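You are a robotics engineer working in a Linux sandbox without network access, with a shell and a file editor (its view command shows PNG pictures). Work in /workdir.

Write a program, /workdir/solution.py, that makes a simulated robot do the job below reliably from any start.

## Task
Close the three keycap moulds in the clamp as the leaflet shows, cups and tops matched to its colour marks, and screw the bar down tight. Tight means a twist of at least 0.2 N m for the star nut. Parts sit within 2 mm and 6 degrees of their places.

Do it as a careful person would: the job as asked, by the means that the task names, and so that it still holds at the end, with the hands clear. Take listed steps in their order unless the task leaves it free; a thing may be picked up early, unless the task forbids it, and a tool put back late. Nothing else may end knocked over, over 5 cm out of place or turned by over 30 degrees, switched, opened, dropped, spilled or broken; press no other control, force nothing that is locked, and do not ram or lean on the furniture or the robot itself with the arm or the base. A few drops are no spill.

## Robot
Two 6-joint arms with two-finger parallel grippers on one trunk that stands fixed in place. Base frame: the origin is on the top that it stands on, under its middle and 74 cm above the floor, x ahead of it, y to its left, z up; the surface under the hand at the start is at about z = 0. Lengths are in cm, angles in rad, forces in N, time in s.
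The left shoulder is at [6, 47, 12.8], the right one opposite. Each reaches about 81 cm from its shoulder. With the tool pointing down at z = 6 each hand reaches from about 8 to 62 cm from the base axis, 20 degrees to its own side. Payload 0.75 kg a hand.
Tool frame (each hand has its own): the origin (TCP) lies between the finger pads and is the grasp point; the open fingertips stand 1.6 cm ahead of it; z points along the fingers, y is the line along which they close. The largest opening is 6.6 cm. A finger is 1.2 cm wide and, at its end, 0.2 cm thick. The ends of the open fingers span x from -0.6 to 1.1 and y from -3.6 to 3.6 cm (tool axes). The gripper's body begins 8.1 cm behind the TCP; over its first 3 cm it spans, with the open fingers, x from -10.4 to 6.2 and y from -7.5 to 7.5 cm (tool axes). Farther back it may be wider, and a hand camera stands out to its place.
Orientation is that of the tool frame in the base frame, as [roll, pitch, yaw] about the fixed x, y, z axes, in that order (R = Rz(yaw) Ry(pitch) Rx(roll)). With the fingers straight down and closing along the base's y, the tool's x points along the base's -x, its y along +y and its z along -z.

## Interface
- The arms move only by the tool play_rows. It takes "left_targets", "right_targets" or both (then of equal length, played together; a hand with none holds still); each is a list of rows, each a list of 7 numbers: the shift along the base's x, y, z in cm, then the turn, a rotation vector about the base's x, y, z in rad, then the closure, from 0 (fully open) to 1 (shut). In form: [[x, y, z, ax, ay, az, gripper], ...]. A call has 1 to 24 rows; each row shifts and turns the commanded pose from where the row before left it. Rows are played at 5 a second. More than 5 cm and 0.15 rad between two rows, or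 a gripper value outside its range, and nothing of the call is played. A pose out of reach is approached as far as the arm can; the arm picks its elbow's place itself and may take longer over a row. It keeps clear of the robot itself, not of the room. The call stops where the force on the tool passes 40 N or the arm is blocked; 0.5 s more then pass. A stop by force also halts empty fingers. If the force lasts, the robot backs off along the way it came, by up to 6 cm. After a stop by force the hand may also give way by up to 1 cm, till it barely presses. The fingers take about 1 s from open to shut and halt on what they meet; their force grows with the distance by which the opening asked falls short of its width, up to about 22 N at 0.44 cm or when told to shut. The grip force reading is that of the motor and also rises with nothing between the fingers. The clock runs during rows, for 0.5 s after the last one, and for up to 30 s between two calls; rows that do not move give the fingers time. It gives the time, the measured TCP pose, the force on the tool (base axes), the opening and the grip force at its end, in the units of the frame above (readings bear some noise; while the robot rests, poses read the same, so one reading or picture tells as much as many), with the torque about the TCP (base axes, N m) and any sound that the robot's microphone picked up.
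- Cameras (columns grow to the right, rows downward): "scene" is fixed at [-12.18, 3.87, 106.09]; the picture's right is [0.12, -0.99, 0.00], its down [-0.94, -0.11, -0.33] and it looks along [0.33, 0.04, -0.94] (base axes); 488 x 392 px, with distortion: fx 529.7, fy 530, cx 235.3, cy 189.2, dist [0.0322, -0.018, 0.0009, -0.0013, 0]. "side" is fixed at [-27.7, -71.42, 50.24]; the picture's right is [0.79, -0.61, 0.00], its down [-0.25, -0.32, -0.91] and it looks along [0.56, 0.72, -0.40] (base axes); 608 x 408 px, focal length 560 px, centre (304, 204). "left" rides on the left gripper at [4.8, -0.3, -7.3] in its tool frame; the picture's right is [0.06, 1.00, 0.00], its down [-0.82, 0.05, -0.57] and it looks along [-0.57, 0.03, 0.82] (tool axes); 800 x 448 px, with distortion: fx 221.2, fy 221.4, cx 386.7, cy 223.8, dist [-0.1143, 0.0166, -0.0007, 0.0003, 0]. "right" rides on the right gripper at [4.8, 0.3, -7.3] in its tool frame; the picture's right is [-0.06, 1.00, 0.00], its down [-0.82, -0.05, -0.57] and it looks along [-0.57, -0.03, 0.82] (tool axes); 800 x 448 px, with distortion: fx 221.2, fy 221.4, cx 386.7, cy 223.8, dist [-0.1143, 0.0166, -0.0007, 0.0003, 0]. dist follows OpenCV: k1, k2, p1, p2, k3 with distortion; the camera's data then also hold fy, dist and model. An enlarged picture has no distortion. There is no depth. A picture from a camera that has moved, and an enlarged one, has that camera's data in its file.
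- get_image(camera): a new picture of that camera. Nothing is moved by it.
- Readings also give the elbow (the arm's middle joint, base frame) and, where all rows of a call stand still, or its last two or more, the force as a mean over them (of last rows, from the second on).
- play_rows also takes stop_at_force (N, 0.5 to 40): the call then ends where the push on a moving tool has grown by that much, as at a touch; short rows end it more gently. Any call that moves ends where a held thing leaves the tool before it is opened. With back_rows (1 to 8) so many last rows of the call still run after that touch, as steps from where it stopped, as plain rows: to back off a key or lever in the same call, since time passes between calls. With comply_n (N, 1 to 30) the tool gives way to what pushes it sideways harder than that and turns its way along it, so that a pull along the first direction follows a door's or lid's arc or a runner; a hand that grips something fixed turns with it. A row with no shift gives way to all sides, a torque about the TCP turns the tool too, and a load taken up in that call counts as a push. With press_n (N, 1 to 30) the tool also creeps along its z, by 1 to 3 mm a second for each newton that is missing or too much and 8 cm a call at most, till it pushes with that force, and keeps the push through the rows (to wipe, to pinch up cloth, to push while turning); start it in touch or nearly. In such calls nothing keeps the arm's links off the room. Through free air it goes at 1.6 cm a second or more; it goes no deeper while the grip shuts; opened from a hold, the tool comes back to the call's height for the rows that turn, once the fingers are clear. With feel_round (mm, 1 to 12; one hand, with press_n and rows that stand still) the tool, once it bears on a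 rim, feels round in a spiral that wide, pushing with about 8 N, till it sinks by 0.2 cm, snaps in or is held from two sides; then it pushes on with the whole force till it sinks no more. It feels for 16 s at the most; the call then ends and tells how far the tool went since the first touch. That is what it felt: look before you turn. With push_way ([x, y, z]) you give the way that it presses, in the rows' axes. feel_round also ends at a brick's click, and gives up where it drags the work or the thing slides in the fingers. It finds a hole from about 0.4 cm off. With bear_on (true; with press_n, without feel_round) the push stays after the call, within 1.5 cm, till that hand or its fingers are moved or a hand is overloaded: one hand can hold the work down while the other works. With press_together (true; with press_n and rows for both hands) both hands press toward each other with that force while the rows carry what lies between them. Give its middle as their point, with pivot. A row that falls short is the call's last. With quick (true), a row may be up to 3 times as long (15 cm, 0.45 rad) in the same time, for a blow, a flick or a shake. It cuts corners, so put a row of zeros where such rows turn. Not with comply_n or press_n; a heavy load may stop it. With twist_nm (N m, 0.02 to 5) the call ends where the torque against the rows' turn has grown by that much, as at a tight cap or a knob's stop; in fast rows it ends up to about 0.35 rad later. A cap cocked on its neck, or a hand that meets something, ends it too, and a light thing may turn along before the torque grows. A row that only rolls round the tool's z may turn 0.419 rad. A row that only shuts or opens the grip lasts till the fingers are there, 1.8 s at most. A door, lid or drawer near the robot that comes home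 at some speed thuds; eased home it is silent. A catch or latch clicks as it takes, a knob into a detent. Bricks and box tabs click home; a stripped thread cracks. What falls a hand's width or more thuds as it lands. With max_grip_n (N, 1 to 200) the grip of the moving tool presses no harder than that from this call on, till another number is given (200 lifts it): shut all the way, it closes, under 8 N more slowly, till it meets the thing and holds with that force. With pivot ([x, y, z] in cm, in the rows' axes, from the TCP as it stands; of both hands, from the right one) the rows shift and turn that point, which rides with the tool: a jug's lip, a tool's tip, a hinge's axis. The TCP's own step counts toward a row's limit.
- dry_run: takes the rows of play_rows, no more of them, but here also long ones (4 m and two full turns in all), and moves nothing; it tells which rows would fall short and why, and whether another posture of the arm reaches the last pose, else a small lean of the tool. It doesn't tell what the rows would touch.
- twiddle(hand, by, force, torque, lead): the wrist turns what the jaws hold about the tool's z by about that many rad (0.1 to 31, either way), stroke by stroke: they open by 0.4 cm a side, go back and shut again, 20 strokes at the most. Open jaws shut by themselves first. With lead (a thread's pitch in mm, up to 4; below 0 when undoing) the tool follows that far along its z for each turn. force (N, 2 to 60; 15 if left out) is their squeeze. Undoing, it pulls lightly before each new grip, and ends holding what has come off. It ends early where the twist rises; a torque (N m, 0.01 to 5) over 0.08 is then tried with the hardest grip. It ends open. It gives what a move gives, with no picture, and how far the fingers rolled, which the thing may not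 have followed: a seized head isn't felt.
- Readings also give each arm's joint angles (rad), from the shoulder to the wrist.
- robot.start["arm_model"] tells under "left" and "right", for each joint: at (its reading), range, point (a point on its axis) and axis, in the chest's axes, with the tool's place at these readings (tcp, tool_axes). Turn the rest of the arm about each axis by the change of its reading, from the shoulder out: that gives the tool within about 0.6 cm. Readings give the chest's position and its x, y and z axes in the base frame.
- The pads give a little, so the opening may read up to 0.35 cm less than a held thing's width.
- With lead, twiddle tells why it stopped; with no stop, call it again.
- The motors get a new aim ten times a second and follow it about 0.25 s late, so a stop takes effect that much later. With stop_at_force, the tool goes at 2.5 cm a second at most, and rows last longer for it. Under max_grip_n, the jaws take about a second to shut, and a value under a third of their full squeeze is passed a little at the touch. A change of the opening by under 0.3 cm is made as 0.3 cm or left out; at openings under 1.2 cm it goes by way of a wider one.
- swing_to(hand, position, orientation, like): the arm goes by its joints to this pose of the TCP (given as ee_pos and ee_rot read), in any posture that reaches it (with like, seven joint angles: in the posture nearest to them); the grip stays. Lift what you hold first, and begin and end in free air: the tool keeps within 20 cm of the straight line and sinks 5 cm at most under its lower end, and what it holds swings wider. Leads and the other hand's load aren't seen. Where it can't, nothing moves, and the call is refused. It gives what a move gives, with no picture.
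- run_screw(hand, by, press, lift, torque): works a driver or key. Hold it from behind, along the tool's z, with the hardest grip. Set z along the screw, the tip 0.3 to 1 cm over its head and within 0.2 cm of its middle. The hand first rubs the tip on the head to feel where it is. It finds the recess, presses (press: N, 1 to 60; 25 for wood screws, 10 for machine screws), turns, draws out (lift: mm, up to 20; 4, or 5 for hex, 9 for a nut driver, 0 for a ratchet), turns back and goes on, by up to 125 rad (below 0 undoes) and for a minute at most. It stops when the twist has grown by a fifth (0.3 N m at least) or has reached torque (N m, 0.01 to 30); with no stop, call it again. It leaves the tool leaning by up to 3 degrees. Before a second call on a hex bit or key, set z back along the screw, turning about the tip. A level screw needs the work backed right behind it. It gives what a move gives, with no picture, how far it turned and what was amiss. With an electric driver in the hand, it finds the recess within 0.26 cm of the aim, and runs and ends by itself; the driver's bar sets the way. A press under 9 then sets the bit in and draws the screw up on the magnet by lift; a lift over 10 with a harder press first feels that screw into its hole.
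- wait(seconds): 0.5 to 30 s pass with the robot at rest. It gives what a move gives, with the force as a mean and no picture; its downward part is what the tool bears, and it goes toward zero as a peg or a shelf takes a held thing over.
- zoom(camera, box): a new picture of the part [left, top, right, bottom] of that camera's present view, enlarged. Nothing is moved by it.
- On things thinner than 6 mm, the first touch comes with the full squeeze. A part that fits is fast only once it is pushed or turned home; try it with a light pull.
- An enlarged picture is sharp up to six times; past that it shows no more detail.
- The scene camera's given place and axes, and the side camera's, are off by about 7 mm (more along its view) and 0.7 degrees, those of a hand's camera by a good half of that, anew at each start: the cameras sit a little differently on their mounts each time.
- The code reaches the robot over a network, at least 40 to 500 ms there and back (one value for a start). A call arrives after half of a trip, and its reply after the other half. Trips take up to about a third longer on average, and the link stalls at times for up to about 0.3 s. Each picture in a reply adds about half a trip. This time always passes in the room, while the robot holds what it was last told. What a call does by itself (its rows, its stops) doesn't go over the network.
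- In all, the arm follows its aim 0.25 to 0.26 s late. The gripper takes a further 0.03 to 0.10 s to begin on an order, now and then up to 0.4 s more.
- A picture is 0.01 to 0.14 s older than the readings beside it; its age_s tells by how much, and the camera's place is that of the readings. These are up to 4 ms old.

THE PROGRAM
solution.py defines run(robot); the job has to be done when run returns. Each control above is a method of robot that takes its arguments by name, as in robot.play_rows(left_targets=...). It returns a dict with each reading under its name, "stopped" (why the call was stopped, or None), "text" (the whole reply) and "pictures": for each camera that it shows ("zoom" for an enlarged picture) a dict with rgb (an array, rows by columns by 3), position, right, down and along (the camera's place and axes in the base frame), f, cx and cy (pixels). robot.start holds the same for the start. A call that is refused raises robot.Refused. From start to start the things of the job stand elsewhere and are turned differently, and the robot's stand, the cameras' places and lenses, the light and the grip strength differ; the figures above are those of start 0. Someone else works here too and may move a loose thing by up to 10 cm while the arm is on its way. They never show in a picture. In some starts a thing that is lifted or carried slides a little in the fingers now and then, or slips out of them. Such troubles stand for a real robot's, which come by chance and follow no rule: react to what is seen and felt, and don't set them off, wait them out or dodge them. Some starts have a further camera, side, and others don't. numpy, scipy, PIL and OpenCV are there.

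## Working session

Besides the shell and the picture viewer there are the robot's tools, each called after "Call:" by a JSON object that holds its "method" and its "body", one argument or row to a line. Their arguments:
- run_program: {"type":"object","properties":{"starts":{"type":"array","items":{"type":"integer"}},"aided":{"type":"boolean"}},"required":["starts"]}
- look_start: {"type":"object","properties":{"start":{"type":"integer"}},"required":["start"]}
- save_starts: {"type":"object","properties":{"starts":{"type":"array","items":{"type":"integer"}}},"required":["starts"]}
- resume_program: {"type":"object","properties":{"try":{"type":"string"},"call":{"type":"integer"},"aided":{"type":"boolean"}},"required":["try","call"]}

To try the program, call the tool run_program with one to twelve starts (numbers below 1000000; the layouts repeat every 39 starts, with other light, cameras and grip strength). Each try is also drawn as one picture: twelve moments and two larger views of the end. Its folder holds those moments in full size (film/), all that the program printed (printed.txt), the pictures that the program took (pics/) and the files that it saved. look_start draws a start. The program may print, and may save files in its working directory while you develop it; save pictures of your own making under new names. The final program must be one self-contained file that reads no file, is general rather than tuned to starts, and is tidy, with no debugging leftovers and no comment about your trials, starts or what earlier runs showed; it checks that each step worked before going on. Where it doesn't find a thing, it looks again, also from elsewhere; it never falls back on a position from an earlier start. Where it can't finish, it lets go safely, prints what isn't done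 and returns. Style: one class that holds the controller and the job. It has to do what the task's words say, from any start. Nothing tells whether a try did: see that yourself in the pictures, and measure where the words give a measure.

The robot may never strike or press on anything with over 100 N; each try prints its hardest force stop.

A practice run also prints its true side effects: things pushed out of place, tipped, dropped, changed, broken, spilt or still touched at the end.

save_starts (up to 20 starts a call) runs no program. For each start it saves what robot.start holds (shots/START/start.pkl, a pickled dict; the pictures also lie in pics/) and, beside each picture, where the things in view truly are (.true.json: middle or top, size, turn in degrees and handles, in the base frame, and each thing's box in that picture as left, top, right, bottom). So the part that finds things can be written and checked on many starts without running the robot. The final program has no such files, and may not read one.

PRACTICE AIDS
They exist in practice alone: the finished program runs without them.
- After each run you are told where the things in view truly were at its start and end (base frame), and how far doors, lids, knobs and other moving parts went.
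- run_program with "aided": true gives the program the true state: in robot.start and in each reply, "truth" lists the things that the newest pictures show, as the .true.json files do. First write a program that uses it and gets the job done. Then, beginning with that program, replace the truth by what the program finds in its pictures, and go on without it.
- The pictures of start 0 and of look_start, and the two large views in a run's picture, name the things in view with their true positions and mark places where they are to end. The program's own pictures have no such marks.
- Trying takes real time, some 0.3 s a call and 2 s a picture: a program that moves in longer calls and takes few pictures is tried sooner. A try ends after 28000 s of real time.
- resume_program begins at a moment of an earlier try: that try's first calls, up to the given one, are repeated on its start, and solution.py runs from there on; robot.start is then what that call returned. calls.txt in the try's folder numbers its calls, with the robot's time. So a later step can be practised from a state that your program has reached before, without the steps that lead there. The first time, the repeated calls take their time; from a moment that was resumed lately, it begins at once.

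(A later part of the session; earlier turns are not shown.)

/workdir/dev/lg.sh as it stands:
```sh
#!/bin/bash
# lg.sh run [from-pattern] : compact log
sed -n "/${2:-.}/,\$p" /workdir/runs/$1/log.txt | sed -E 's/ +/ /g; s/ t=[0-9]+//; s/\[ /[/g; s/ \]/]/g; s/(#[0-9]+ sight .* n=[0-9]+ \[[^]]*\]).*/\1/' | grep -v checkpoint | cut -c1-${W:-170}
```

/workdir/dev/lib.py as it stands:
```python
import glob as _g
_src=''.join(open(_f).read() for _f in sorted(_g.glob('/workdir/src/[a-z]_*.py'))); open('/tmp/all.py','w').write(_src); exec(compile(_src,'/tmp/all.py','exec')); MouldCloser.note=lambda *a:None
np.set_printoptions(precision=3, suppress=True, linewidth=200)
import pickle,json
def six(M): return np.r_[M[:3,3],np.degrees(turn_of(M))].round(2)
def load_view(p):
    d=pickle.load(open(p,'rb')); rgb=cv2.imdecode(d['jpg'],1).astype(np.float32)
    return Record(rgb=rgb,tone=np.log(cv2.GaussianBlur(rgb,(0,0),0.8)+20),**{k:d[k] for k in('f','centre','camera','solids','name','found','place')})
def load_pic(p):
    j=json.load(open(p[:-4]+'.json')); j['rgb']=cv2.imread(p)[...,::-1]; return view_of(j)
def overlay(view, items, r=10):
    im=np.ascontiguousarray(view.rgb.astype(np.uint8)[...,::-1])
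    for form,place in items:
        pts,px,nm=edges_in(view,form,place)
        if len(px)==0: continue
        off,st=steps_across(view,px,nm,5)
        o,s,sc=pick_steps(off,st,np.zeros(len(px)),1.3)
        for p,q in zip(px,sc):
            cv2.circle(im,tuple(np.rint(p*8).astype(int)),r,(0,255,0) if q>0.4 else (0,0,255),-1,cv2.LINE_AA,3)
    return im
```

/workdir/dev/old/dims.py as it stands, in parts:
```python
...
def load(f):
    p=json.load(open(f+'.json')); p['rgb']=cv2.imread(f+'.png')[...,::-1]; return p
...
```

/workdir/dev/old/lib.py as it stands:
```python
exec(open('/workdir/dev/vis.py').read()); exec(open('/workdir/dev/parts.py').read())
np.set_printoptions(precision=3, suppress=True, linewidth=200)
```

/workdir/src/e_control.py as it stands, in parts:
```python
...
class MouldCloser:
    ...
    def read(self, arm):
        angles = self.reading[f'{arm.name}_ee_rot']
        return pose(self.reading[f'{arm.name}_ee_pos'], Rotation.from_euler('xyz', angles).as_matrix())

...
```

```bash
cd /workdir; cat > /tmp/a.py <<'E'
exec(open('/workdir/dev/lib.py').read())
import re,glob,sys
for r in (43,45,47,52):
    fs=sorted(glob.glob(f'runs/041_start{r}/ck_*.pkl'),key=lambda f:int(re.findall(r'(\d+)\.pkl',f)[0]))
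    print(r)
    for f in fs[::3]+fs[-1:]:
        try: d=pickle.load(open(f,'rb'))
        except Exception as e: print(f,e); continue
        out=[]
        for a in d['arms']:
            R=Rotation.from_euler('xyz',d['reading'][f'{a.name}_ee_rot']).as_matrix()
            out.append(np.degrees(np.cross(R[:,2],a.axis)).round(2))
        print('  ',f.split('/')[-1],*out)
E
python3 /tmp/a.py
```

```text
43
   ck_heldcup47.pkl [-1.18 -1.33 -0.02] [-0.12 -0.32 -0.  ]
   ck_cup140.pkl [-2.53 -0.89 -0.06] [-0.13 -0.32 -0.  ]
   ck_heldcore196.pkl [-2.08 -0.58 -0.02] [-0.13 -0.32 -0.  ]
   ck_heldcore288.pkl [-1.75 -1.02 -0.02] [-0.51 -0.01 -0.03]
   ck_screw655.pkl [ 0.06 -0.47 -0.01] [ 2.68 -1.15 -0.04]
   ck_screw821.pkl [-2.24 -1.04 -0.01] [-0.28  0.16 -0.01]
   ck_screw963.pkl [-0.21 -0.09 -0.  ] [ 2.25 -0.63 -0.01]
   ck_screw982.pkl [-0.15 -0.08 -0.  ] [ 2.79 -1.62 -0.09]
45
   ck_heldcup49.pkl [-2.11  0.19 -0.12] [-0.2  -0.08  0.01]
   ck_cup124.pkl [-21.07  20.29  -0.38] [-0.2  -0.08  0.01]
   ck_heldcore190.pkl [-29.64  -0.36  -0.77] [-0.2  -0.08  0.01]
   ck_core252.pkl [-21.12  20.46   0.11] [-0.2  -0.19  0.02]
   ck_heldtop351.pkl [-3.81 27.3   2.07] [-0.07 -0.14  0.01]
   ck_heldnut567.pkl [-23.44  16.55   0.71] [-0.01 -0.18  0.01]
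   ck_heldnut567.pkl [-23.44  16.55   0.71] [-0.01 -0.18  0.01]
47
   ck_heldcup45.pkl [-1.86 -1.   -0.1 ] [-0.26 -0.24  0.  ]
   ck_heldcup169.pkl [-0.19 -0.24 -0.01] [ 2.3  -0.73  0.01]
   ck_heldcore321.pkl [-2.01 -1.66 -0.11] [-0.23 -0.81  0.  ]
   ck_screw849.pkl [-2.16 -0.94 -0.09] [-0.13 -0.    0.  ]
   ck_screw1063.pkl [-0.05 -0.29 -0.01] [ 2.7  -1.33  0.01]
   ck_screw1105.pkl [-1.89 -0.63 -0.12] [-0.39 -0.23 -0.01]
52
   ck_heldcup49.pkl [-1.57 -1.25 -0.01] [-0.14 -0.12  0.  ]
   ck_cup136.pkl [-3.07 -0.99 -0.06] [-0.14 -0.24  0.01]
   ck_heldbar684.pkl [-2.6  -1.96  0.06] [-1.31  3.58 -0.14]
   ck_screw884.pkl [-0.07 -0.14 -0.01] [ 5.77 -3.02  0.18]
   ck_screw1052.pkl [-0.09  0.1  -0.01] [5.49 1.85 0.83]
   ck_screw1184.pkl [-2.19 -1.06  0.03] [-1.51  3.63 -0.24]
   ck_screw1184.pkl [-2.19 -1.06  0.03] [-1.51  3.63 -0.24]
```

```bash
cd /workdir; W=150 dev/lg.sh 041_start45 | sed -n 1,60p; sed -n 66,100p runs/041_start45/calls.txt | tr '\n' ';'
```

```text
[4] calibrated 0.9452256009286562
[8] calibrated 0.9766055584536184
[20] #1 discover clamp [21.4 10.53 -0.39 0.18 0.98 87.45] q=0.78 n=1316 [0.64 0.13 1.56 0.28 0.36 0.15]
[20] discovered cup [23.787 45.652] 0.8056565188104078
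[20] discovered cup [6.743 7.935] 0.8037811720268336
[20] discovered cup [5.871 22.855] 0.8017949371075962
[20] discovered core [23.056 31.787] 0.8252063920839717
[20] discovered core [17.566 26.292] 0.7792248991770816
[20] discovered core [14.089 -3.972] 0.7712229107448232
[20] discovered top [28.133 -26.604] 0.9287360221826032
[20] discovered top [38.608 -20.163] 0.9078721992028432
[20] discovered top [38.182 -0.966] 0.8984049788388787
[20] discovered bar [30.697 2.144] 0.7847063091921558
[20] discovered nut [29.144 29.362] 0.8667767288059417
[20] discovered nut [22.89 -12.587] 0.85964910040375
[20] leaflet [36.83 33.29 0. 0. 0. -89.35]
[23] #2 sight clamp [24.31 12.29 -0.08 -0.13 -4.38 86.7] q=0.72 n=1151 [0.2 0.13 0.42 0.39 0.36 0.14]
[23] #3 sight clamp [23.38 11.48 -0.01 0.02 -0.07 87.46] q=0.72 n=1151 [0.19 0.14 0.42 0.4 0.35 0.13]
[23] anchor left [1.967 0.932 0.] [0. 0. 0.199 -0.066 -0.023 0.012]
[28] #4 sight clamp [24.32 11.94 0.18 -3.7 -2.75 86.64] q=0.76 n=1256 [0.19 0.18 0.43 0.19 0.24 0.09]
[28] #5 sight clamp [22.87 12.22 -0. -0.11 -0.2 87.48] q=0.77 n=1247 [0.17 0.19 0.44 0.2 0.25 0.08]
[28] anchor right [-0.57 0.743 -0.] [0. 0. -0.047 0.075 0.01 0.014]
[28] PLAN cup 0.04503414787692118 ('left', 0, False)
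[36] #6 sight cup [8.13 23.56 0.14 -0.1 0.51 90.33] q=0.73 n=592 [0.24 0.19 0.36 0.41 0.65 0.28]
[39] #7 sight cup [8.08 23.67 -0.04 0.39 0.29 89.83] q=0.74 n=573 [0.13 0.1 0.16 0.23 0.41 0.16]
[46] at grip [-0.1 0.9 -1.4 0.4 0.1 0.4] [0.6 0.3 -4. -0.07 0.02 -0.01]
[47] gap 3.26 30.6
[49] #8 hold cup [8.3 23.83 2.92 0.25 -0.41 89.27] q=0.72 n=520 [0.14 0.09 0.15 0.19 0.38 0.18] [-0.2 0.5 0.2 0.3 -0.2 0.4]
[52] #9 hold cup [22.59 6.33 3.7 -0.32 0.9 87.81] q=0.78 n=520 [0.16 0.11 0.16 0.23 0.45 0.23] [-0.1 0. 0.1 -0. -0. -0.]
[52] #10 sight clamp [23.39 11.51 -0.1 -0.15 -0.58 86.46] q=0.86 n=232 [0.1 0.09 0.37 0.27 0.49 0.15]
[52] #11 bearer clamp [23.33 11.47 -0. -0. -0. 86.46] q=0.86 n=232 [0.1 0.09 0.16 0.12 0.16 0.11] [-0. 0. 0. -0. 0. -0.]
[56] #12 hold cup [23.23 5.1 2.78 -0.88 0.59 86.29] q=0.77 n=521 [0.17 0.12 0.18 0.25 0.49 0.25] [0.1 -0. -0. 0.1 0.1 -0.]
[56] #13 sight clamp [23.34 11.45 0.03 0.13 -0.13 86.45] q=0.92 n=240 [0.13 0.08 0.32 0.22 0.29 0.14]
[56] #14 bearer clamp [23.34 11.43 0. 0. -0. 86.45] q=0.92 n=240 [0.13 0.07 0.16 0.12 0.16 0.12] [0. -0. 0. 0. -0. -0.]
[57] hovering 0 [-0.5 0.3 -10.3 0.1 -0.1 -0.2] [0.6 -1.4 3.1 0.09 0.09 -0.07] 2.6
[58] lower [-0.3 -0.3 -6.2 0. -0.2 -0.3] [1. -0.5 1.5 0.09 0.04 -0.05]
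[59] lower [0.2 0.2 -1.9 0. 0. 0.1] [0.8 -0.5 1.9 0.06 0.08 0.05]
[60] lower [0.1 0.2 -0. -0.1 0. 0.1] [0.1 0.3 6.9 0.11 0.22 0.]
[61] lower [0.1 0.1 -0. 0. 0. 0.] [1.2 -1.1 11.9 0.04 0.3 0.]
[66] #15 sight clamp [23.36 11.4 0.02 -0.08 0.07 86.58] q=0.94 n=176 [0.13 0.11 0.42 0.37 0.55 0.12]
[66] #16 on clamp cup [23.03 5.39 0.77 -0.17 0.16 86.68] q=0.75 n=527 [0.18 0.24 0.27 0.5 0.55 0.21] REL [-0.03 -0.03 -0.03 -0.01 0.21 0.11]
[66] SEATED cup
[66] PLAN cup 0.09828815633698872 ('left', 0, False)
[71] #17 sight cup [25.26 47.12 0.23 -0.59 -0.31 22.23] q=0.79 n=553 [0.15 0.22 0.35 0.62 0.41 0.25]
[74] #18 sight cup [25.2 47.98 0.1 0.05 -0.01 22.44] q=0.06 n=578 [0.35 0.47 0.66 1.17 0.87 0.64]
[74] MISHAP the cup is not where it was
[89] discovered cup [19.736 39.684] 0.8024313965927332
[89] leaflet [38.23 34.97 0. 0. 0. -89.38]
[89] PLAN cup 1.9002676966288001 ('left', 0, False)
[93] #19 sight cup [20.23 39.66 -0.02 -0.16 -0.13 19.95] q=0.78 n=558 [0.16 0.22 0.36 0.62 0.4 0.26]
[96] #20 sight cup [20.13 39.56 -0.01 -0.06 0.15 19.36] q=0.77 n=567 [0.09 0.12 0.15 0.37 0.23 0.15]
[105] at grip [-1.8 3.8 -3.7 -3.2 -6.6 0.7] [6.5 -4.3 1.7 0.19 0.32 0.05]
[106] gap 3.29 31.1
[108] #21 hold cup [19.75 39.59 2.95 2.08 3.34 18.08] q=0.73 n=538 [0.07 0.13 0.14 0.34 0.2 0.16] [1.6 0.2 -0.1 -0.3 0.2 0.7]
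[111] #22 hold cup [23.45 17.35 3.51 -8.27 0.41 -93.4] q=0.80 n=546 [0.15 0.11 0.17 0.22 0.42 0.21] [-0.2 0.1 0.4 -0.2 -0.2 0.]
[111] #23 sight clamp [23.12 11.66 -0.22 0.53 -0.69 86.] q=0.89 n=245 [0.11 0.12 0.21 0.14 0.17 0.09]
[111] #24 bearer clamp [23.1 11.57 0. -0. -0. 86.01] q=0.89 n=245 [0.11 0.11 0.14 0.1 0.12 0.09] [-0. 0. 0. -0. 0. 0.]
[114] #25 hold cup [23.66 17.4 2.36 0.17 0.34 -94.] q=0.78 n=538 [0.16 0.11 0.18 0.25 0.45 0.21] [0.1 -0. -0.2 0.1 0.1 0.1]
[114] #26 sight clamp [23.25 11.36 0.2 -0.18 0.12 86.08] q=0.85 n=164 [0.21 0.11 0.28 0.23 0.34 0.15]
[114] #27 bearer clamp [23.25 11.38 0. -0.01 0.01 86.07] q=0.86 n=163 [0.22 0.1 0.15 0.13 0.16 0.16] [-0. -0. 0. -0. 0.01 0.]
66 85.1 s zoom;67 90.4 s play_rows;68 91.6 s play_rows;69 92.8 s play_rows;70 93.8 s play_rows;71 93.9 s zoom;72 95.1 s play_rows;73 96.5 s play_rows;74 96.6 s zoom;75 98.5 s play_rows;76 100.3 s play_rows;77 101.3 s play_rows;78 101.4 s zoom;79 101.5 s zoom;80 101.6 s zoom;81 101.8 s zoom;82 101.9 s zoom;83 102.0 s zoom;84 102.1 s zoom;85 102.2 s zoom;86 102.3 s zoom;87 102.5 s zoom;88 102.6 s zoom;89 102.7 s zoom;90 108.9 s play_rows;91 109.9 s play_rows;92 110.9 s play_rows;93 110.9 s zoom;94 112.2 s play_rows;95 113.6 s play_rows;96 113.7 s zoom;97 115.3 s play_rows;98 116.3 s play_rows;99 117.5 s play_rows;100 118.3 s play_rows;
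```

```bash
cd /workdir; W=150 dev/lg.sh 041_start46 | sed -n 1,24p;  W=170 dev/lg.sh 041_start46 "PLAN bar" | head -90; cat runs/041_start46/printed.txt
```

```text
[4] calibrated 0.9654398648997023
[8] calibrated 0.9599196711702472
[17] #1 discover clamp [21.46 -4.78 -0.02 0.12 -0.73 79.51] q=0.80 n=1018 [0.15 0.2 1.75 0.49 0.44 0.09]
[17] discovered cup [20.943 -23.03] 0.8669978227449042
[17] discovered cup [9.862 -8.082] 0.8533293409318268
[17] discovered cup [8.814 4.572] 0.8177152980197873
[17] discovered core [28.466 -21.196] 0.8446447480602749
[17] discovered core [31.539 -15.771] 0.8289295938583642
[17] discovered core [16.819 12.357] 0.8209605352077614
[17] discovered top [10.315 -25.961] 0.9610152137729027
[17] discovered top [38.921 -42.429] 0.8926749474007072
[17] discovered top [29.599 -34.525] 0.87876413776287
[17] discovered bar [32.302 -0.648] 0.9707145278503443
[17] discovered nut [16.44 -35.229] 0.8479847759771564
[17] discovered nut [24.454 12.242] 0.7832317064850787
[17] leaflet [40.07 12.97 0. -0. -0. -90.58]
[21] #2 sight clamp [20.95 -5.99 0.09 -2.71 0.45 78.98] q=0.79 n=1264 [0.12 0.13 0.31 0.26 0.19 0.08]
[21] #3 sight clamp [20.59 -5.32 -0. -0.01 -0.01 79.51] q=0.79 n=1264 [0.11 0.12 0.31 0.27 0.19 0.08]
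[21] anchor left [-0.878 -0.536 0.] [0. 0. 0.045 -0.01 0.043 0.009]
[26] #4 sight clamp [21.3 -3.91 -0.02 -0.46 -1.56 79.45] q=0.78 n=1282 [0.13 0.12 0.35 0.27 0.22 0.08]
[26] #5 sight clamp [20.86 -4.1 -0. 0. -0. 79.51] q=0.78 n=1282 [0.13 0.12 0.35 0.27 0.22 0.08]
[26] anchor right [0.274 1.219 -0.] [0. 0. 0.1 0.019 0.018 0.001]
[26] PLAN cup 0.13506324868945946 ('right', 0, False)
[30] #6 sight cup [18.5 -22.9 0.75 -0.36 -0.73 -179.71] q=0.22 n=576 [0.35 0.41 0.52 1.27 0.9 0.31]
[488] PLAN bar 0.3244758297293576 ('right', 0, False)
[494] #115 sight bar [31.82 0.19 0.18 -0.63 0.59 87.52] q=0.96 n=188 [0.28 2.26 0.98 0.88 1.64 0.11]
[497] #116 sight bar [31.83 0.29 -0.08 -0.09 0.05 87.59] q=0.96 n=176 [0.26 2.28 0.58 0.6 1.58 0.11]
[502] at grip [0.2 0. 0.5 0.3 -0.3 0.2] [-0.2 1. 2.2 -0.06 -0.04 -0.02]
[503] gap 2.95 32.6
[506] #117 hold bar [31.83 0.11 2.44 0.21 -0.1 87.41] q=0.86 n=239 [0.1 1.16 0.41 0.3 0.27 0.07] [-1.6 -0.1 0.2 -0. 0.8 0.1]
[512] #118 hold bar [17. -3.44 8.58 -2.03 -1.27 -100.09] q=0.84 n=244 [0.17 0.76 0.36 0.25 0.27 0.06] [-1.2 -0.1 -0.1 0. 0.5 -0.]
[512] #119 sight clamp [20.83 -4.04 -0.11 1.19 -0.77 79.81] q=0.77 n=411 [0.44 0.2 0.46 0.36 0.5 0.18]
[517] #120 hold bar [20.88 -4.16 8.06 0.51 0.72 -100.61] q=0.79 n=244 [0.17 0.83 0.4 0.26 0.27 0.06] [-0.8 0.1 0.8 0. -0.3 0.1]
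[517] #121 sight clamp [20.89 -4.24 0.03 -0.09 0.1 79.6] q=0.94 n=140 [0.2 0.54 0.59 0.35 0.4 0.17]
[519] #122 above clamp [20.84 -4.11 -0. 0. -0. 79.44] q=0.41 n=15 [4.97 0.71 3. 0.46 0.46 2.42]
[519] #123 above bar [20.73 -5.1 8.03 0.7 0.81 -100.61] q=0.03 n=51 [0.8 2.09 2.5 0.84 0.32 0.22] [0.97 -0.01 -0. 0. 0. -0.01]
[524] hovering 0 [-0.4 -0. -28.7 0.3 -0. -0.1] [2.2 3.2 -4.1 -0.03 -0.04 0.08] 0.5
[525] lower [0.2 -1.4 -26.7 -0.2 0. -0.1] [0.6 0.5 1.1 -0.09 -0.03 0.1]
[526] lower [0.8 -1.3 -24.2 -0.3 -0.1 0.] [-0.5 1.5 1.2 -0.11 -0.04 0.05]
[527] lower [0.2 -0.8 -22.2 -0.2 0. -0.1] [0.9 2. 0.8 -0.06 -0.01 -0.11]
[528] lower [0.2 -0.3 -19. -0.3 0.1 -0.1] [0.2 1.5 1. -0.11 0.01 -0.08]
[529] lower [0. -0.5 -13.3 0.1 -0.1 -0.1] [-1.6 -1.1 1. 0.03 -0.05 0.03]
[530] lower [0.2 -0.3 -10.4 -0. -0.1 -0.1] [-0.6 0.8 0.3 -0.09 0. 0.06]
[531] lower [0.4 -0.3 -5.7 -0. -0.1 -0.1] [0.8 1.5 1.3 -0.09 0.02 0.03]
[532] lower [0. -0.1 -3.8 -0.1 -0. -0.1] [0. 1.5 5.2 -0.18 0.04 0.02]
[533] lower [0.1 -0.1 -3.8 -0.3 0. -0.1] [0.2 2.2 11.3 -0.35 0.09 0.07]
[537] SEATED bar
[537] PLAN nut 0.07600627600272142 ('left', 0, False)
[543] #124 sight nut [23.76 11.65 -0.17 -0.14 -0.06 9.2] q=0.72 n=199 [0.36 0.44 1.08 1.19 1.22 1.33]
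[549] #125 sight nut [23.72 11.62 0.05 0.2 0.22 9.13] q=0.71 n=195 [0.2 0.19 0.37 0.71 0.73 0.7]
[554] at grip [-0. -0.2 -0.1 -0.2 -0.2 0.1] [0.6 -4.4 -2.8 0. -0.05 -0.05]
[555] gap 2.68 32.5
[557] #126 hold nut [23.76 11.72 3.01 0.3 -0.04 9.18] q=0.81 n=194 [0.16 0.15 0.26 0.53 0.58 0.52] [0.5 0.6 -0.2 -0.2 0.1 -0.2]
[560] #127 hold nut [22.17 3.38 8.7 -0.66 -0.69 -40.39] q=0.81 n=194 [0.23 0.34 0.48 1. 1.28 1.08] [-0.4 0.1 0.6 -0.1 -0.5 0.2]
[560] #128 sight clamp [20.72 -5.37 0.08 0.14 -0.51 79.37] q=0.67 n=409 [0.23 0.22 0.7 0.25 0.23 0.16]
[560] #129 bearer clamp [20.67 -5.44 0. 0. -0. 79.37] q=0.79 n=211 [0.28 0.18 0.19 0.13 0.14 0.19] [-0. 0. 0. 0. -0. -0.01]
[563] #130 hold nut [22.62 4.79 7.92 0.43 0.23 -40.47] q=0.84 n=194 [0.15 0.22 0.32 0.62 0.78 0.67] [0.3 -0. -0.5 0.1 0.1 -0.1]
[563] #131 sight clamp [20.65 -5.42 0.05 -0.06 0. 79.39] q=0.69 n=261 [0.19 0.19 0.5 0.25 0.23 0.13]
[563] #132 bearer clamp [20.64 -5.41 -0. -0.01 0.02 79.4] q=0.83 n=115 [0.22 0.16 0.2 0.16 0.17 0.17] [0. 0. -0. 0. 0.02 0.02]
[566] hovering 0 [-0.2 -0.3 -12.8 -0.1 0.1 0.1] [2. -4.4 -1.1 -0.11 -0.02 0.04] 1.9
[567] lower [0.8 0.5 -8.4 0.2 -0.2 -0.] [1.4 -0.9 1.9 0.09 -0.01 -0.04]
[568] lower [-0.1 0.5 -4.5 0.3 0.1 -0.1] [0. -0.7 2.3 0.03 0.06 -0.02]
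[569] lower [0.2 0.5 -1.9 0.1 -0.1 -0.1] [-0.2 -0.7 2.5 0.12 0.01 0.06]
[570] lower [0.4 0.2 1.3 0.1 -0.1 -0.1] [0.5 0.6 4.2 0.06 0.07 0.08]
[571] lower [0.4 0.2 1.4 0.1 -0.1 0.] [1.4 -0.9 9.1 0.16 0.11 0.12]
[576] #133 sight clamp [20.64 -5.4 -0.04 -0.08 0.1 79.43] q=0.68 n=425 [0.16 0.18 0.51 0.35 0.21 0.13]
[576] #134 on clamp nut [22.52 4.6 5.94 -0.38 -0.24 -41.18] q=0.80 n=192 [0.19 0.27 0.51 0.79 1. 0.79] REL [0.04 -0.04 -0.16 -0.26 -0.35 0.]
[576] SEATED nut
[576] PLAN nut 1.6498023865932305 ('right', 0, False)
[582] #135 sight nut [16.12 -34.72 -0.07 -0.14 0.03 4.37] q=0.79 n=199 [0.3 0.2 0.69 0.97 0.76 0.9]
[590] #136 sight nut [16.09 -34.72 0.03 0.14 0.22 4.72] q=0.76 n=198 [0.14 0.11 0.25 0.59 0.45 0.48]
[600] at grip [-2.9 -4.4 -19.6 3. -1.9 0.5] [2. 3.7 0.5 -0.07 0.05 0.]
[601] gap 0.0 23.9
[602] MISHAP the nut is not in the right hand
[612] discovered nut [15.83 -34.549] 0.8573218423102344
[612] leaflet [39.55 13.33 0. 0. 0. -88.56]
[612] PLAN nut 1.6337119689114714 ('right', 0, False)
[616] #137 sight nut [16.14 -34.72 -0.04 -0.07 -0.07 4.38] q=0.79 n=199 [0.3 0.19 0.68 0.96 0.78 0.92]
[624] #138 sight nut [16.1 -34.73 0.04 0.04 0.04 4.78] q=0.76 n=198 [0.15 0.12 0.26 0.62 0.46 0.5]
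[634] at grip [-2.2 -2.2 -20.4 3.4 -2.5 0.4] [2.1 3.2 -0.1 -0.07 -0.01 -0.03]
[635] gap 0.0 25.5
[636] MISHAP the nut is not in the right hand
[646] discovered nut [15.831 -34.549] 0.8565542078789169
[646] leaflet [39.55 13.33 0. 0. 0. -88.55]
[646] PLAN nut 1.6319769551138648 ('right', 0, False)
[651] #139 sight nut [16.15 -34.71 -0.08 -0.25 0.01 4.43] q=0.79 n=200 [0.29 0.19 0.64 0.93 0.76 0.87]
[659] #140 sight nut [16.1 -34.72 0.07 0.23 0.05 4.69] q=0.75 n=198 [0.15 0.12 0.26 0.6 0.45 0.48]
[669] at grip [-1.1 -3.5 -19.5 3.6 -2.7 0.3] [1.9 3.3 0. -0.07 0.02 -0.03]
[670] gap 0.0 24.4
[671] MISHAP the nut is not in the right hand
[681] discovered nut [15.831 -34.549] 0.8565327686747005
[681] leaflet [39.55 13.33 0. 0. 0. -88.55]
[681] PLAN nut 1.6358448367486458 ('right', 0, False)
[686] #141 sight nut [16.13 -34.75 -0.06 -0.28 -0.05 4.44] q=0.80 n=199 [0.29 0.19 0.63 0.93 0.77 0.86]
[694] #142 sight nut [16.11 -34.71 0.06 0.15 0.03 4.75] q=0.75 n=198 [0.15 0.13 0.26 0.64 0.47 0.49]
[704] at grip [-2.9 -2. -18.9 3.7 -2.8 0.7] [3. 1.2 -2.1 0.02 0.01 0.09]
[705] gap 0.0 24.1
[706] MISHAP the nut is not in the right hand
[716] discovered nut [15.831 -34.549] 0.8558979083690452
[716] leaflet [39.55 13.33 0. 0. 0. -88.56]
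[716] PLAN nut 1.628114035234195 ('right', 0, False)
[720] #143 sight nut [16.16 -34.71 -0.05 -0.01 -0. 4.45] q=0.80 n=199 [0.29 0.19 0.65 0.96 0.76 0.89]
[728] #144 sight nut [16.12 -34.73 0.04 0.12 0.06 4.73] q=0.76 n=198 [0.15 0.13 0.27 0.63 0.46 0.5]
[738] at grip [-1.4 -2.6 -22.5 3.2 -2.3 0.6] [2.5 3.5 -0.2 -0.07 0.08 -0.04]
[739] gap 0.0 25.3
[740] MISHAP the nut is not in the right hand
[751] discovered nut [15.83 -34.548] 0.8554923030655565
[751] leaflet [39.55 13.33 0. 0. 0. -88.56]
[751] PLAN nut 1.634542519853201 ('right', 0, False)
[755] #145 sight nut [16.16 -34.71 -0. -0.13 -0.12 4.47] q=0.81 n=199 [0.3 0.19 0.66 0.94 0.75 0.87]
[763] #146 sight nut [16.1 -34.73 0.01 0.02 0.05 4.67] q=0.75 n=198 [0.15 0.13 0.27 0.66 0.47 0.5]
[773] at grip [-3.3 -2. -20.6 3.2 -2.7 0.4] [3.1 3.6 1. -0.09 0. -0.09]
[774] gap 0.0 25.6
[775] MISHAP the nut is not in the right hand
Trying again: the cup is not where it was.
Trying again: the nut is not in the right hand.
Trying again: the nut is not in the right hand.
Trying again: the nut is not in the right hand.
Trying again: the nut is not in the right hand.
Trying again: the nut is not in the right hand.
Trying again: the nut is not in the right hand.
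Trying again: the nut is not in the right hand.
Trying again: the nut is not in the right hand.
Trying again: the nut is not in the right hand.
Trying again: the nut is not in the right hand.
Giving up: seating a nut did not succeed in 10 tries.
Not done: a nut is not in its place; a nut is not known to be tight; a nut is not known to be tight.
```

```bash
cd /workdir; for r in 43 44 45 46 47 48 49 50 51 52 53 54; do echo "== $r"; W=130 dev/lg.sh 041_start$r "PLAN bar" | sed '/SEATED bar/q' | grep -E "above|hovering|MISHAP" ; W=130 dev/lg.sh 041_start$r "PLAN bar" | grep -B1 "SEATED bar" | head -1; done
```

```text
== 43
[485] #124 above clamp [25.4 0.06 0.11 -0.24 -0.12 86.68] q=0.79 n=523 [0.4 0.22 1.32 0.28 0.3 0.1]
[485] #125 above bar [25.27 0.01 7.67 1.01 -1.01 87.24] q=0.81 n=164 [0.48 0.3 1.46 0.51 0.28 0.17] [-0.34 -0. -0.03 0. -0.77 -0.1
[489] hovering 0 [0.6 0.4 -29.6 0.1 -0.1 0.2] [2.2 6.3 -2.2 -0.01 0.08 0.07] 1.4
[498] lower [0.4 0.1 1.1 -0.2 0.2 0.1] [2.6 5.2 9. -0.25 0.23 0.]
== 44
[589] #142 above clamp [24.64 0.88 0.9 -0.31 -0.43 89.88] q=0.73 n=813 [0.53 0.2 1.36 0.28 0.35 0.12]
[589] #143 above bar [24.72 0.71 7.97 1.52 -0.7 91.17] q=0.82 n=235 [0.51 0.24 1.25 0.44 0.28 0.18] [-0.27 0.02 -0.06 0.02 -0.69 -
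[594] hovering 0 [-0.3 0.2 -29.3 -0. 0. 0.1] [2.6 7.8 -2.7 -0.05 0.02 0.03] 1.9
[607] lower [0.8 -1. -2. -0.5 0. -0.1] [0.2 2. 9.7 -0.2 0.05 0.]
== 45
[487] #118 above clamp [22.88 12.23 -0.5 -0.13 0.09 87.59] q=0.75 n=947 [0.42 0.11 1.1 0.26 0.29 0.11]
[487] #119 above bar [23.15 11.46 8.2 0.7 -0.11 86.23] q=0.87 n=202 [0.55 0.21 1.38 0.47 0.28 0.19] [-0. -0.04 0.13 -0.01 -0.12 -0
[491] hovering 0 [0.4 -0.4 -30.4 0.2 -0.1 0.2] [-0.6 3.2 -0.9 0.04 -0.01 0.04] 0.0
[499] lower [0.2 0.3 -2.1 0.3 0.1 0.2] [-0.1 -0.1 8.4 -0.01 0.13 -0.1]
== 46
[519] #122 above clamp [20.84 -4.11 -0. 0. -0. 79.44] q=0.41 n=15 [4.97 0.71 3. 0.46 0.46 2.42]
[519] #123 above bar [20.73 -5.1 8.03 0.7 0.81 -100.61] q=0.03 n=51 [0.8 2.09 2.5 0.84 0.32 0.22] [0.97 -0.01 -0. 0. 0. -0.01]
[524] hovering 0 [-0.4 -0. -28.7 0.3 -0. -0.1] [2.2 3.2 -4.1 -0.03 -0.04 0.08] 0.5
[533] lower [0.1 -0.1 -3.8 -0.3 0. -0.1] [0.2 2.2 11.3 -0.35 0.09 0.07]
== 47
[599] #147 above clamp [23.62 1.43 0.76 -0.21 -0. 101.94] q=0.74 n=448 [0.48 0.22 1.87 0.31 0.28 0.1]
[599] #148 above bar [23.75 1.83 8.07 0.51 -0.69 101.75] q=0.37 n=116 [0.57 0.53 1.8 0.63 0.3 0.19] [0.18 0.05 -0.13 -0.01 -0.01 -
[602] hovering 0 [-0.4 0.5 -29.2 0.2 -0.1 0.2] [1.2 3.2 0.1 -0.09 0. -0.02] 1.5
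[610] #149 above clamp [23.64 1.38 0.72 -0.53 0.2 101.86] q=0.80 n=383 [0.47 0.21 1.83 0.3 0.28 0.1]
[610] #150 above bar [23.84 1.64 7. 0.38 -0.51 101.65] q=0.68 n=110 [0.2 0.53 0.2 0.33 0.28 0.14] [0.14 -0.13 0. 0.04 0.01 0.06]
[616] hovering 1 [0. 0.4 -30.2 0. -0.2 -0.1] [-1.4 -2.6 -6.1 0.06 -0.06 0.04] 1.5
[629] lower [-0.1 -1.1 -0.2 -0.8 0.1 0.1] [2.1 4.5 13.5 -0.26 0.13 -0.06]
== 48
[587] #123 above clamp [25.44 -0.04 -0.32 -0.76 0.52 90.46] q=0.79 n=862 [0.43 0.21 1.06 0.21 0.31 0.1]
[587] #124 above bar [25.39 0.01 7.95 0.15 -0.07 91.06] q=0.85 n=208 [0.53 0.25 1.21 0.39 0.27 0.17] [-0.03 -0. -0. -0. -0.14 -0.0
[594] hovering 0 [0.1 0.5 -30.6 0.2 -0.2 0.1] [0.7 -0.6 -3.3 0.09 0.02 0.06] 0.5
[604] lower [-0.3 0.2 -1. -0. 0. 0.] [-0.1 -1.7 10.5 -0.19 0.02 0.18]
== 49
[472] MISHAP the bar is not in the right hand
[523] #120 above clamp [25.12 -2.23 1.08 0.34 -0.28 99.07] q=0.76 n=812 [0.34 0.24 1.02 0.2 0.33 0.09]
[523] #121 above bar [25.35 -1.26 8.45 1.03 -1.85 99.31] q=0.76 n=222 [0.45 0.33 1.22 0.44 0.28 0.17] [-0.11 -0.03 0.14 0.02 -0.32
[530] hovering 0 [0. 0.1 -29. 0.1 -0. -0.3] [-3.2 -7.6 -2.5 0.05 -0.08 0.] 2.0
[541] lower [0.5 -0.9 -5.3 -0.3 0.1 -0.2] [-0.3 1.7 12.9 -0.34 0.05 0.05]
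== 50
[502] #122 above clamp [20.63 6.96 -0.66 0.1 -0.02 91.93] q=0.80 n=338 [0.32 0.18 1.41 0.33 0.34 0.1]
[502] #123 above bar [20.18 6.16 7.6 -0.39 0.18 92.64] q=0.55 n=91 [0.48 1.17 2.02 0.68 0.28 0.17] [-1.01 0.04 -0.1 -0.01 0.18 0.0
[511] hovering 0 [-0.5 -0.4 -28.9 -0.1 0.2 0.] [-0.2 2.3 -0.8 -0.1 -0.06 -0.06] -0.1
[518] #124 above clamp [20.62 6.96 -0.61 -0.03 0.04 91.91] q=0.78 n=314 [0.35 0.19 1.54 0.34 0.36 0.11]
[518] #125 above bar [20.09 8.16 7. -0.13 0.08 91.92] q=0.62 n=114 [0.17 0.59 0.2 0.33 0.28 0.13] [0.97 0.02 -0. 0.01 -0.02 -0.22]
[522] hovering 1 [-0.6 0.1 -30.4 0.3 0.1 -0.1] [0. -1.1 -4.8 0. 0.05 -0.01] -0.1
[542] hovering 2 [0.3 1. -31.2 0.4 0.1 -0.] [-1.7 -3.2 -4. -0.2 -0.14 0.18] -0.1
[552] hovering 3 [0.4 -0.1 -29.5 -0.2 -0.2 0.1] [1.8 -10.3 -4.6 0.01 0.03 0.03] -0.1
[607] #134 above clamp [20.63 7.12 -0.66 0.05 -0.01 91.94] q=0.79 n=332 [0.32 0.18 1.43 0.34 0.35 0.1]
[607] #135 above bar [20.12 7.39 7.72 -1.37 0.52 92.78] q=0.57 n=111 [0.45 0.54 1.86 0.64 0.29 0.16] [0.12 0.03 -0.07 -0. 0.16 0.0
[613] hovering 0 [0.4 0.1 -29.5 -0.1 -0.1 -0.2] [1.4 -1.9 -4.1 -0.05 -0.1 0.09] 0.5
[622] #136 above clamp [20.63 7.12 -0.68 0.25 -0.08 91.99] q=0.79 n=331 [0.33 0.21 1.47 0.36 0.33 0.11]
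[622] #137 above bar [20.26 7.19 7. -0.21 0.18 91.92] q=0.61 n=121 [0.16 0.42 0.2 0.33 0.28 0.12] [-0.03 0.01 -0. 0. -0.01 -0.1]
[625] hovering 1 [0.3 -0. -28.7 -0.1 -0.1 0.1] [1.2 -4.9 -4.6 -0.08 -0.01 -0.01] 0.5
[632] #138 above clamp [20.63 7.12 -0.68 0.2 -0.05 91.98] q=0.78 n=333 [0.33 0.21 1.47 0.36 0.33 0.11]
[632] #139 above bar [20.26 7.29 7. -0.35 0.23 92.2] q=0.59 n=122 [0.17 0.37 0.2 0.33 0.28 0.13] [0.07 0.01 -0. 0.01 0. 0.]
[642] hovering 2 [0.1 -0.6 -29.9 -0. 0. -0.1] [-0.4 0.9 -0.2 -0.09 -0.03 -0.01] 0.5
[656] hovering 3 [-0.2 -0.5 -28.6 0.3 0. -0.] [1.9 -4.6 -2.3 0.22 0.11 0.26] 0.5
[663] #140 above clamp [20.64 7.12 -0.68 0.13 -0.08 91.97] q=0.79 n=337 [0.32 0.19 1.42 0.36 0.33 0.11]
[663] #141 above bar [20.22 7.2 7. -0.51 0.03 91.94] q=0.56 n=118 [0.2 0.39 0.2 0.33 0.28 0.13] [-0.08 0.06 0. 0. -0.01 -0.03]
[711] #150 above clamp [20.64 7.12 -0.69 0.08 0.02 91.95] q=0.78 n=357 [0.32 0.18 1.38 0.33 0.35 0.1]
[711] #151 above bar [20.29 7.58 7.72 -0.16 -0.22 92.85] q=0.54 n=128 [0.45 0.55 1.85 0.65 0.28 0.16] [0.1 0.03 -0.08 -0. 0.07 0.0
[714] hovering 0 [-0.1 0.2 -31.3 0. -0.1 -0.1] [1.1 -4.5 -3.6 -0.03 0.01 0.08] -1.0
[724] #152 above clamp [20.64 7.12 -0.71 0.19 -0.02 91.97] q=0.78 n=343 [0.32 0.18 1.41 0.35 0.33 0.11]
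[724] #153 above bar [20.28 7.34 7. -0.34 0.25 92.09] q=0.58 n=128 [0.16 0.4 0.2 0.33 0.28 0.12] [0.03 0.03 -0. 0. -0.03 -0.23]
[727] hovering 1 [0.3 -0.1 -29.2 -0. -0.1 0.2] [-2.8 5.8 -1.6 0.05 0.07 -0.06] -1.0
[734] #154 above clamp [20.64 7.12 -0.69 0.13 0.03 91.96] q=0.78 n=319 [0.33 0.21 1.49 0.37 0.33 0.1]
[734] #155 above bar [20.18 7.1 7. -0.38 -0.07 92.04] q=0.58 n=124 [0.17 0.51 0.2 0.33 0.28 0.13] [-0.07 0. 0. 0.01 -0. 0.]
[737] hovering 2 [0.3 -0.6 -31.1 -0.1 0.1 -0.] [-3.1 5.4 -2.1 -0.04 0.03 -0.05] -1.0
[746] #156 above clamp [20.64 7.12 -0.69 0.19 0. 91.97] q=0.79 n=328 [0.33 0.21 1.5 0.37 0.32 0.11]
[746] #157 above bar [20.25 7.25 7. -0.25 0.25 92.25] q=0.56 n=128 [0.17 0.39 0.2 0.33 0.28 0.13] [0.06 -0. -0. 0. -0.01 -0.07]
[750] hovering 3 [-0.3 0.1 -28.6 -0.1 -0.2 0.] [-1.9 6.2 -2.5 -0.08 0.04 -0.09] -1.0
[758] #158 above clamp [20.64 7.12 -0.69 0.16 -0. 91.96] q=0.78 n=319 [0.33 0.21 1.5 0.37 0.32 0.11]
[758] #159 above bar [20.23 7.24 7. -0.52 0.42 92.13] q=0.59 n=125 [0.16 0.39 0.2 0.33 0.28 0.12] [0.03 -0.01 -0. 0.01 -0.01 -0.11
[810] #168 above clamp [20.63 7.11 -0.67 0.09 -0.02 91.95] q=0.78 n=337 [0.33 0.2 1.43 0.35 0.35 0.11]
[810] #169 above bar [20.35 7.24 7.92 -0.46 0.01 91.97] q=0.56 n=113 [0.44 0.51 1.79 0.64 0.28 0.16] [0.07 0.02 -0.06 0. 0.02 0.01
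[811] hovering 0 [0.3 0.4 -29.6 -0. 0.2 -0.2] [0.2 -0.5 0.1 0.08 0.05 -0.03] 0.6
[822] lower [1.3 -0.3 -3.2 -0. -0.3 0.2] [-1.4 -0.4 12.6 0.32 0.07 0.22]
== 51
[725] #152 above clamp [20.5 -8.8 -0.51 -0. -0.19 89.92] q=0.65 n=356 [0.43 0.3 2.69 0.36 0.31 0.1]
[725] #153 above bar [20.2 -7.66 8.26 0.62 -1.27 90.83] q=0.12 n=93 [0.6 0.6 2.3 0.83 0.28 0.22] [0.9 0.01 -0.01 -0. -0.02 -0.01]
[728] hovering 0 [-0. 0.5 -29.3 0.2 -0.1 0.1] [-1.2 -4.9 -1.9 0.1 0.01 -0.06] 0.9
[738] lower [0.1 0. -1.1 -0.4 0.2 -0.3] [-1.6 -2.4 9.6 -0.12 0.18 0.12]
== 52
[572] #136 above clamp [25.99 -0.11 -0.47 -0.3 -0.04 91.51] q=0.65 n=530 [0.68 0.42 2.26 0.33 0.3 0.12]
[572] #137 above bar [25.73 -1.92 7.69 -1.13 0.18 92.19] q=0.49 n=141 [0.55 0.49 1.63 0.52 0.28 0.18] [0.05 -0.01 -0. 0.01 0.48 0.
[580] hovering 0 [0.2 0.2 -29.1 0. 0.1 0.2] [2.8 -6.7 -2.9 0.01 -0.01 -0.04] 0.8
[600] hovering 1 [0.8 0.4 -28.9 -0.2 0. 0.2] [2.6 -5.3 -1.7 0.04 -0.08 -0.02] 0.8
[618] hovering 2 [0.3 0.6 -32. 0.2 -0.2 0.2] [0.3 -5.6 0. -0.11 0.07 -0.15] 0.8
[639] hovering 3 [0.2 -0. -31.5 -0.4 -0.3 0.] [2.8 -9.4 -1.9 -0.38 0.07 -0.25] 0.8
[699] #146 above clamp [25.64 -0.07 0.73 -0.11 -0.77 91.73] q=0.66 n=491 [0.51 0.41 1.67 0.29 0.29 0.11]
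[699] #147 above bar [25.43 -2.11 7.97 0.26 0.29 -88.71] q=0.87 n=192 [0.51 0.32 1.56 0.5 0.28 0.16] [-0.1 0.01 0.03 -0.06 0.66 -0
[700] hovering 0 [-0.4 0.2 -30.6 -0. 0.1 -0.2] [4.1 -11.4 -1.6 0.05 0.01 -0.05] 1.3
[709] lower [-0.7 0.3 -0.4 -0. 0.1 -0.1] [1.6 -3. 8.6 0.22 -0.03 -0.09]
== 53
[610] #141 above clamp [26.17 7.85 1.25 -0.37 -0.22 87.47] q=0.81 n=864 [0.32 0.11 0.8 0.19 0.29 0.09]
[610] #142 above bar [26.74 8.71 7.87 0.11 0.78 87.45] q=0.89 n=214 [0.47 0.17 1.11 0.41 0.27 0.17] [0.12 0.05 -0.09 -0.05 0.48 0.
[615] hovering 0 [-0.3 0.5 -29.6 0.2 0.2 0.2] [-0.8 3.5 -2.7 -0.04 -0.07 0.04] 0.0
[625] lower [0.3 0.9 -0.4 0.4 0.1 0.2] [-0.6 -2. 10.2 0.07 0.09 -0.06]
== 54
[540] #124 above clamp [23.45 -3.52 -0.51 0.15 0.18 102.08] q=0.96 n=95 [0.37 0.9 2.99 0.45 0.42 0.24]
```

```bash
cd /workdir; W=150 dev/lg.sh 041_start49 "PLAN bar" | grep -v -E "lower|bearer" | head -90; cat runs/041_start49/printed.txt
```

```text
[452] PLAN bar 0.23954892224557872 ('right', 0, False)
[457] #110 sight bar [34.17 -2.66 0.05 0.06 -0.12 87.12] q=0.97 n=190 [0.3 2.24 1.02 0.87 1.64 0.11]
[461] #111 sight bar [34.12 -2.7 -0. 0.15 -0.17 87.41] q=0.97 n=180 [0.27 2.24 0.61 0.6 1.58 0.11]
[467] at grip [0.2 -0.9 0.8 -0.4 0.1 -0.] [5.3 10.3 -2.1 -0.04 0.1 -0.09]
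[468] gap 2.94 28.0
[471] #112 hold bar [34.13 -2.6 2.33 -0.22 0.91 87.49] q=0.90 n=243 [0.1 0.69 0.41 0.29 0.27 0.06] [-0.5 0.5 0.4 -0. -0. -0.1]
[472] stopped stopped in row 6 (right hand): the held thing left the tool; the commanded pose is now the measured one 0.0 [-4.7 -9.9 -3.1 0.1 0. 0.03]
[472] MISHAP the bar is not in the right hand
[487] discovered bar [34.704 -2.44] 0.8773248158752212
[487] leaflet [40.74 22.59 0. -0. -0. -90.36]
[487] PLAN bar 0.5257314167366297 ('right', 0, False)
[491] #113 sight bar [34.57 -2.54 0.02 -0.09 0.05 88.67] q=0.97 n=189 [0.28 2.23 0.99 0.85 1.64 0.11]
[497] #114 sight bar [34.53 -2.51 -0.04 0.08 -0.09 88.92] q=0.97 n=180 [0.25 2.24 0.64 0.62 1.59 0.11]
[505] at grip [-0.6 1.1 1.5 0.6 -0.6 -0.3] [-3.8 -6.4 1.4 -0.01 0.01 -0.06]
[506] gap 2.94 27.9
[509] #115 hold bar [34.41 -2.55 2.32 -0.27 1.35 89.25] q=0.92 n=244 [0.09 0.7 0.38 0.26 0.28 0.06] [-0.4 -0.3 0.1 -0. 0.2 -0.]
[514] #116 hold bar [21.18 -2.73 8.73 -0.51 0.13 99.46] q=0.88 n=242 [0.15 0.69 0.43 0.29 0.27 0.06] [0.6 0.1 2.1 -0. 0.1 -0.1]
[514] #117 sight clamp [25.01 -2.05 -0.02 0.29 0.19 99.7] q=0.88 n=373 [0.42 0.26 0.43 0.37 0.5 0.17]
[519] #118 hold bar [25.3 -1.12 8.24 1.04 -1.2 99.38] q=0.88 n=247 [0.16 0.75 0.48 0.31 0.28 0.07] [-1.8 -0.2 0.8 -0. 0.1 0.1]
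[519] #119 sight clamp [25.09 -2.12 -0.06 0.28 0.4 99.42] q=0.90 n=158 [0.29 0.28 0.78 0.33 0.33 0.23]
[523] #120 above clamp [25.12 -2.23 1.08 0.34 -0.28 99.07] q=0.76 n=812 [0.34 0.24 1.02 0.2 0.33 0.09]
[523] #121 above bar [25.35 -1.26 8.45 1.03 -1.85 99.31] q=0.76 n=222 [0.45 0.33 1.22 0.44 0.28 0.17] [-0.11 -0.03 0.14 0.02 -0.32 -0.03]
[530] hovering 0 [0. 0.1 -29. 0.1 -0. -0.3] [-3.2 -7.6 -2.5 0.05 -0.08 0.] 2.0
[545] SEATED bar
[545] PLAN nut 0.07692870795352383 ('left', 0, False)
[551] #122 sight nut [5.98 22.16 -0.09 -0.14 -0.08 -2.16] q=0.87 n=201 [0.23 0.36 0.84 0.88 1.05 1.02]
[554] #123 sight nut [5.89 22.21 0.03 0.07 0.42 -2.69] q=0.87 n=197 [0.14 0.17 0.31 0.53 0.62 0.52]
[559] at grip [-0.6 -0.7 -0.3 0.2 0.1 -0.] [0.7 0.4 -4.4 0.07 -0.01 -0.01]
[560] gap 2.69 27.8
[562] #124 hold nut [5.97 22.34 2.88 0.59 0.17 -2.7] q=0.88 n=194 [0.12 0.14 0.23 0.46 0.56 0.46] [-0.5 0.6 -0.6 0.5 0.3 -0.]
[565] #125 hold nut [23.72 5.66 8.48 0.92 0.47 50.11] q=0.84 n=180 [0.25 0.31 0.49 0.92 1.2 1.] [-0.2 -0.1 0.6 0.2 -0.1 -10.6]
[565] #126 sight clamp [25.41 -2.55 0.16 -0.73 0.14 98.07] q=0.70 n=378 [0.24 0.23 0.63 0.26 0.25 0.16]
[568] #128 hold nut [23.94 7.57 8.02 0.07 -0.42 51.15] q=0.84 n=180 [0.18 0.22 0.33 0.67 0.84 0.69] [0.1 0. -0.1 -0.2 0.1 -0.7]
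[568] #129 sight clamp [25.31 -2.49 -0.04 0.11 -0.14 98.01] q=0.74 n=245 [0.21 0.17 0.55 0.29 0.21 0.13]
[574] hovering 0 [-0.1 0.6 -13.8 0.2 0.2 0.] [2.8 -7.3 -1. -0.04 -0.08 0.06] 2.5
[586] #131 sight clamp [25.33 -2.46 -0.08 0.32 -0.24 98.16] q=0.78 n=409 [0.17 0.15 0.37 0.18 0.18 0.12]
[586] #132 on clamp nut [23.9 7.51 6.07 0.11 0.07 52.73] q=0.84 n=193 [0.19 0.23 0.48 0.75 0.94 0.73] REL [-0.04 -0.03 -0.03 0.12 0.02 0.]
[586] SEATED nut
[586] PLAN nut 0.08844488646105857 ('right', 0, False)
[592] #133 sight nut [41.97 -32.7 -0.25 -0.44 -0.37 11.7] q=0.78 n=202 [0.27 0.21 0.68 1.03 0.82 0.86]
[595] #134 sight nut [41.9 -32.56 0.06 -0.15 0.1 12.02] q=0.80 n=196 [0.16 0.11 0.26 0.56 0.42 0.47]
[601] at grip [-0.8 0.1 -0.8 -0.1 0.2 -0.1] [6.2 3.1 -1.7 -0.05 -0.06 -0.03]
[602] gap 2.69 28.0
[604] #135 hold nut [41.85 -32.68 2.8 -0.28 0.35 12.18] q=0.79 n=190 [0.15 0.1 0.2 0.5 0.39 0.42] [0.5 -0.4 -0.3 0.1 -0.1 -0.]
[607] #136 hold nut [26.63 -10.41 8.46 0.07 -0.3 98.06] q=0.88 n=190 [0.2 0.32 0.42 0.75 1.05 0.9] [-0.3 0. 0.5 -0.1 -0. 0.1]
[607] #137 sight clamp [24.99 -2.17 0.08 -0.03 1.49 99.58] q=0.70 n=361 [0.27 0.19 0.72 0.23 0.24 0.2]
[611] #139 hold nut [26.79 -12.14 7.76 0.05 0.7 98.4] q=0.85 n=189 [0.16 0.26 0.33 0.61 0.84 0.7] [0.2 -0. -0.3 0.1 0.1 -0.]
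[611] #140 sight clamp [25.15 -2.03 -0.03 0.09 -0.18 99.52] q=0.69 n=266 [0.2 0.2 0.56 0.29 0.25 0.13]
[614] hovering 0 [-0.5 0. -14.8 0.1 0.1 0.1] [4.3 5.5 0.1 0.01 0.05 0.07] 2.3
[626] #142 sight clamp [25.16 -2.04 0.14 0.92 -0.46 99.69] q=0.75 n=433 [0.16 0.15 0.48 0.29 0.21 0.12]
[626] #143 on clamp nut [26.83 -12.22 6.06 -0.68 -0.67 97.46] q=0.82 n=194 [0.19 0.25 0.49 0.75 1.01 0.77] REL [0.05 0.12 -0.04 -0.84 0.06 -0.]
[626] SEATED nut
[626] SCREW right 2.6 -2.6
[631] #144 sight clamp [25.17 -2.29 -0.03 -1.02 -1.09 99.69] q=0.62 n=476 [0.14 0.2 0.53 0.35 0.2 0.11]
[631] #145 nut nut [26.62 -12.37 6.08 -0.28 -0.14 97.47] q=0.82 n=196 [0.31 0.19 0.56 0.77 0.72 0.89] REL [0.01 0.01 -0.02 -0.26 0.1 -0.]
[633] #146 sight clamp [24.86 -2.27 0.03 -0.11 -0.08 99.88] q=0.62 n=440 [0.14 0.19 0.45 0.32 0.2 0.13]
[633] #147 nut nut [26.57 -12.32 6.06 0.22 0.07 97.53] q=0.81 n=195 [0.29 0.18 0.46 0.77 0.7 0.89] REL [-0. 0.02 -0.04 0.18 -0.1 0.]
[640] shut [0.3 0.3 1.6 0.3 -0. -0.1] 2.66 [-2.9 -2. -0.3 0.04 0.01 -0.06]
[641] spun -2.5653570409912323 2.66 [0.4 -1.4 5.5 -0.04 0.12 0.09]
[644] #148 sight clamp [24.51 -2.38 0.04 0.26 0.14 98.11] q=0.56 n=466 [0.16 0.16 0.44 0.29 0.28 0.13]
[644] #149 sight clamp [24.37 -2.13 -0.35 1.61 0.22 97.98] q=0.59 n=471 [0.17 0.32 0.66 0.38 0.26 0.14]
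[644] MISHAP the clamp is not where it was
[661] #150 discover clamp [24.73 -2.37 1.22 1.13 0.03 97.41] q=0.73 n=1425 [0.53 0.39 1.51 0.35 0.28 0.15]
[661] leaflet [40.75 22.59 0. -0. -0. -90.36]
[661] SCREW right 2.6 -2.6
[666] #151 sight clamp [24.53 -2.33 -0.11 1.12 0.79 97.79] q=0.58 n=476 [0.15 0.23 0.55 0.35 0.18 0.12]
[666] MISHAP the clamp is not where it was
[682] #152 discover clamp [24.73 -2.38 1.24 1.14 0. 97.43] q=0.73 n=1425 [0.53 0.39 1.51 0.36 0.28 0.15]
[682] leaflet [40.75 22.59 0. -0. -0. -90.36]
[682] SCREW right 2.6 -2.6
[687] #153 sight clamp [24.68 -2.29 0.47 -0.57 -1.6 97.64] q=0.59 n=450 [0.19 0.22 0.63 0.45 0.23 0.15]
[687] MISHAP the clamp is not where it was
[703] #154 discover clamp [24.73 -2.37 1.24 1.15 -0.01 97.43] q=0.73 n=1425 [0.53 0.39 1.52 0.36 0.28 0.15]
[703] leaflet [40.74 22.59 0. -0. -0. -90.36]
[703] SCREW right 2.6 -2.6
[708] #155 sight clamp [24.67 -2.3 0.48 -0.53 -1.34 97.68] q=0.57 n=463 [0.19 0.21 0.54 0.36 0.23 0.14]
[708] MISHAP the clamp is not where it was
[712] END
Trying again: the cup is not where it was.
Trying again: the bar is not in the right hand.
Trying again: the clamp is not where it was.
Trying again: the clamp is not where it was.
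Trying again: the clamp is not where it was.
Trying again: the clamp is not where it was.
Giving up: running a nut down did not succeed in 4 tries.
Not done: a nut is not known to be tight; a nut is not known to be tight.
```

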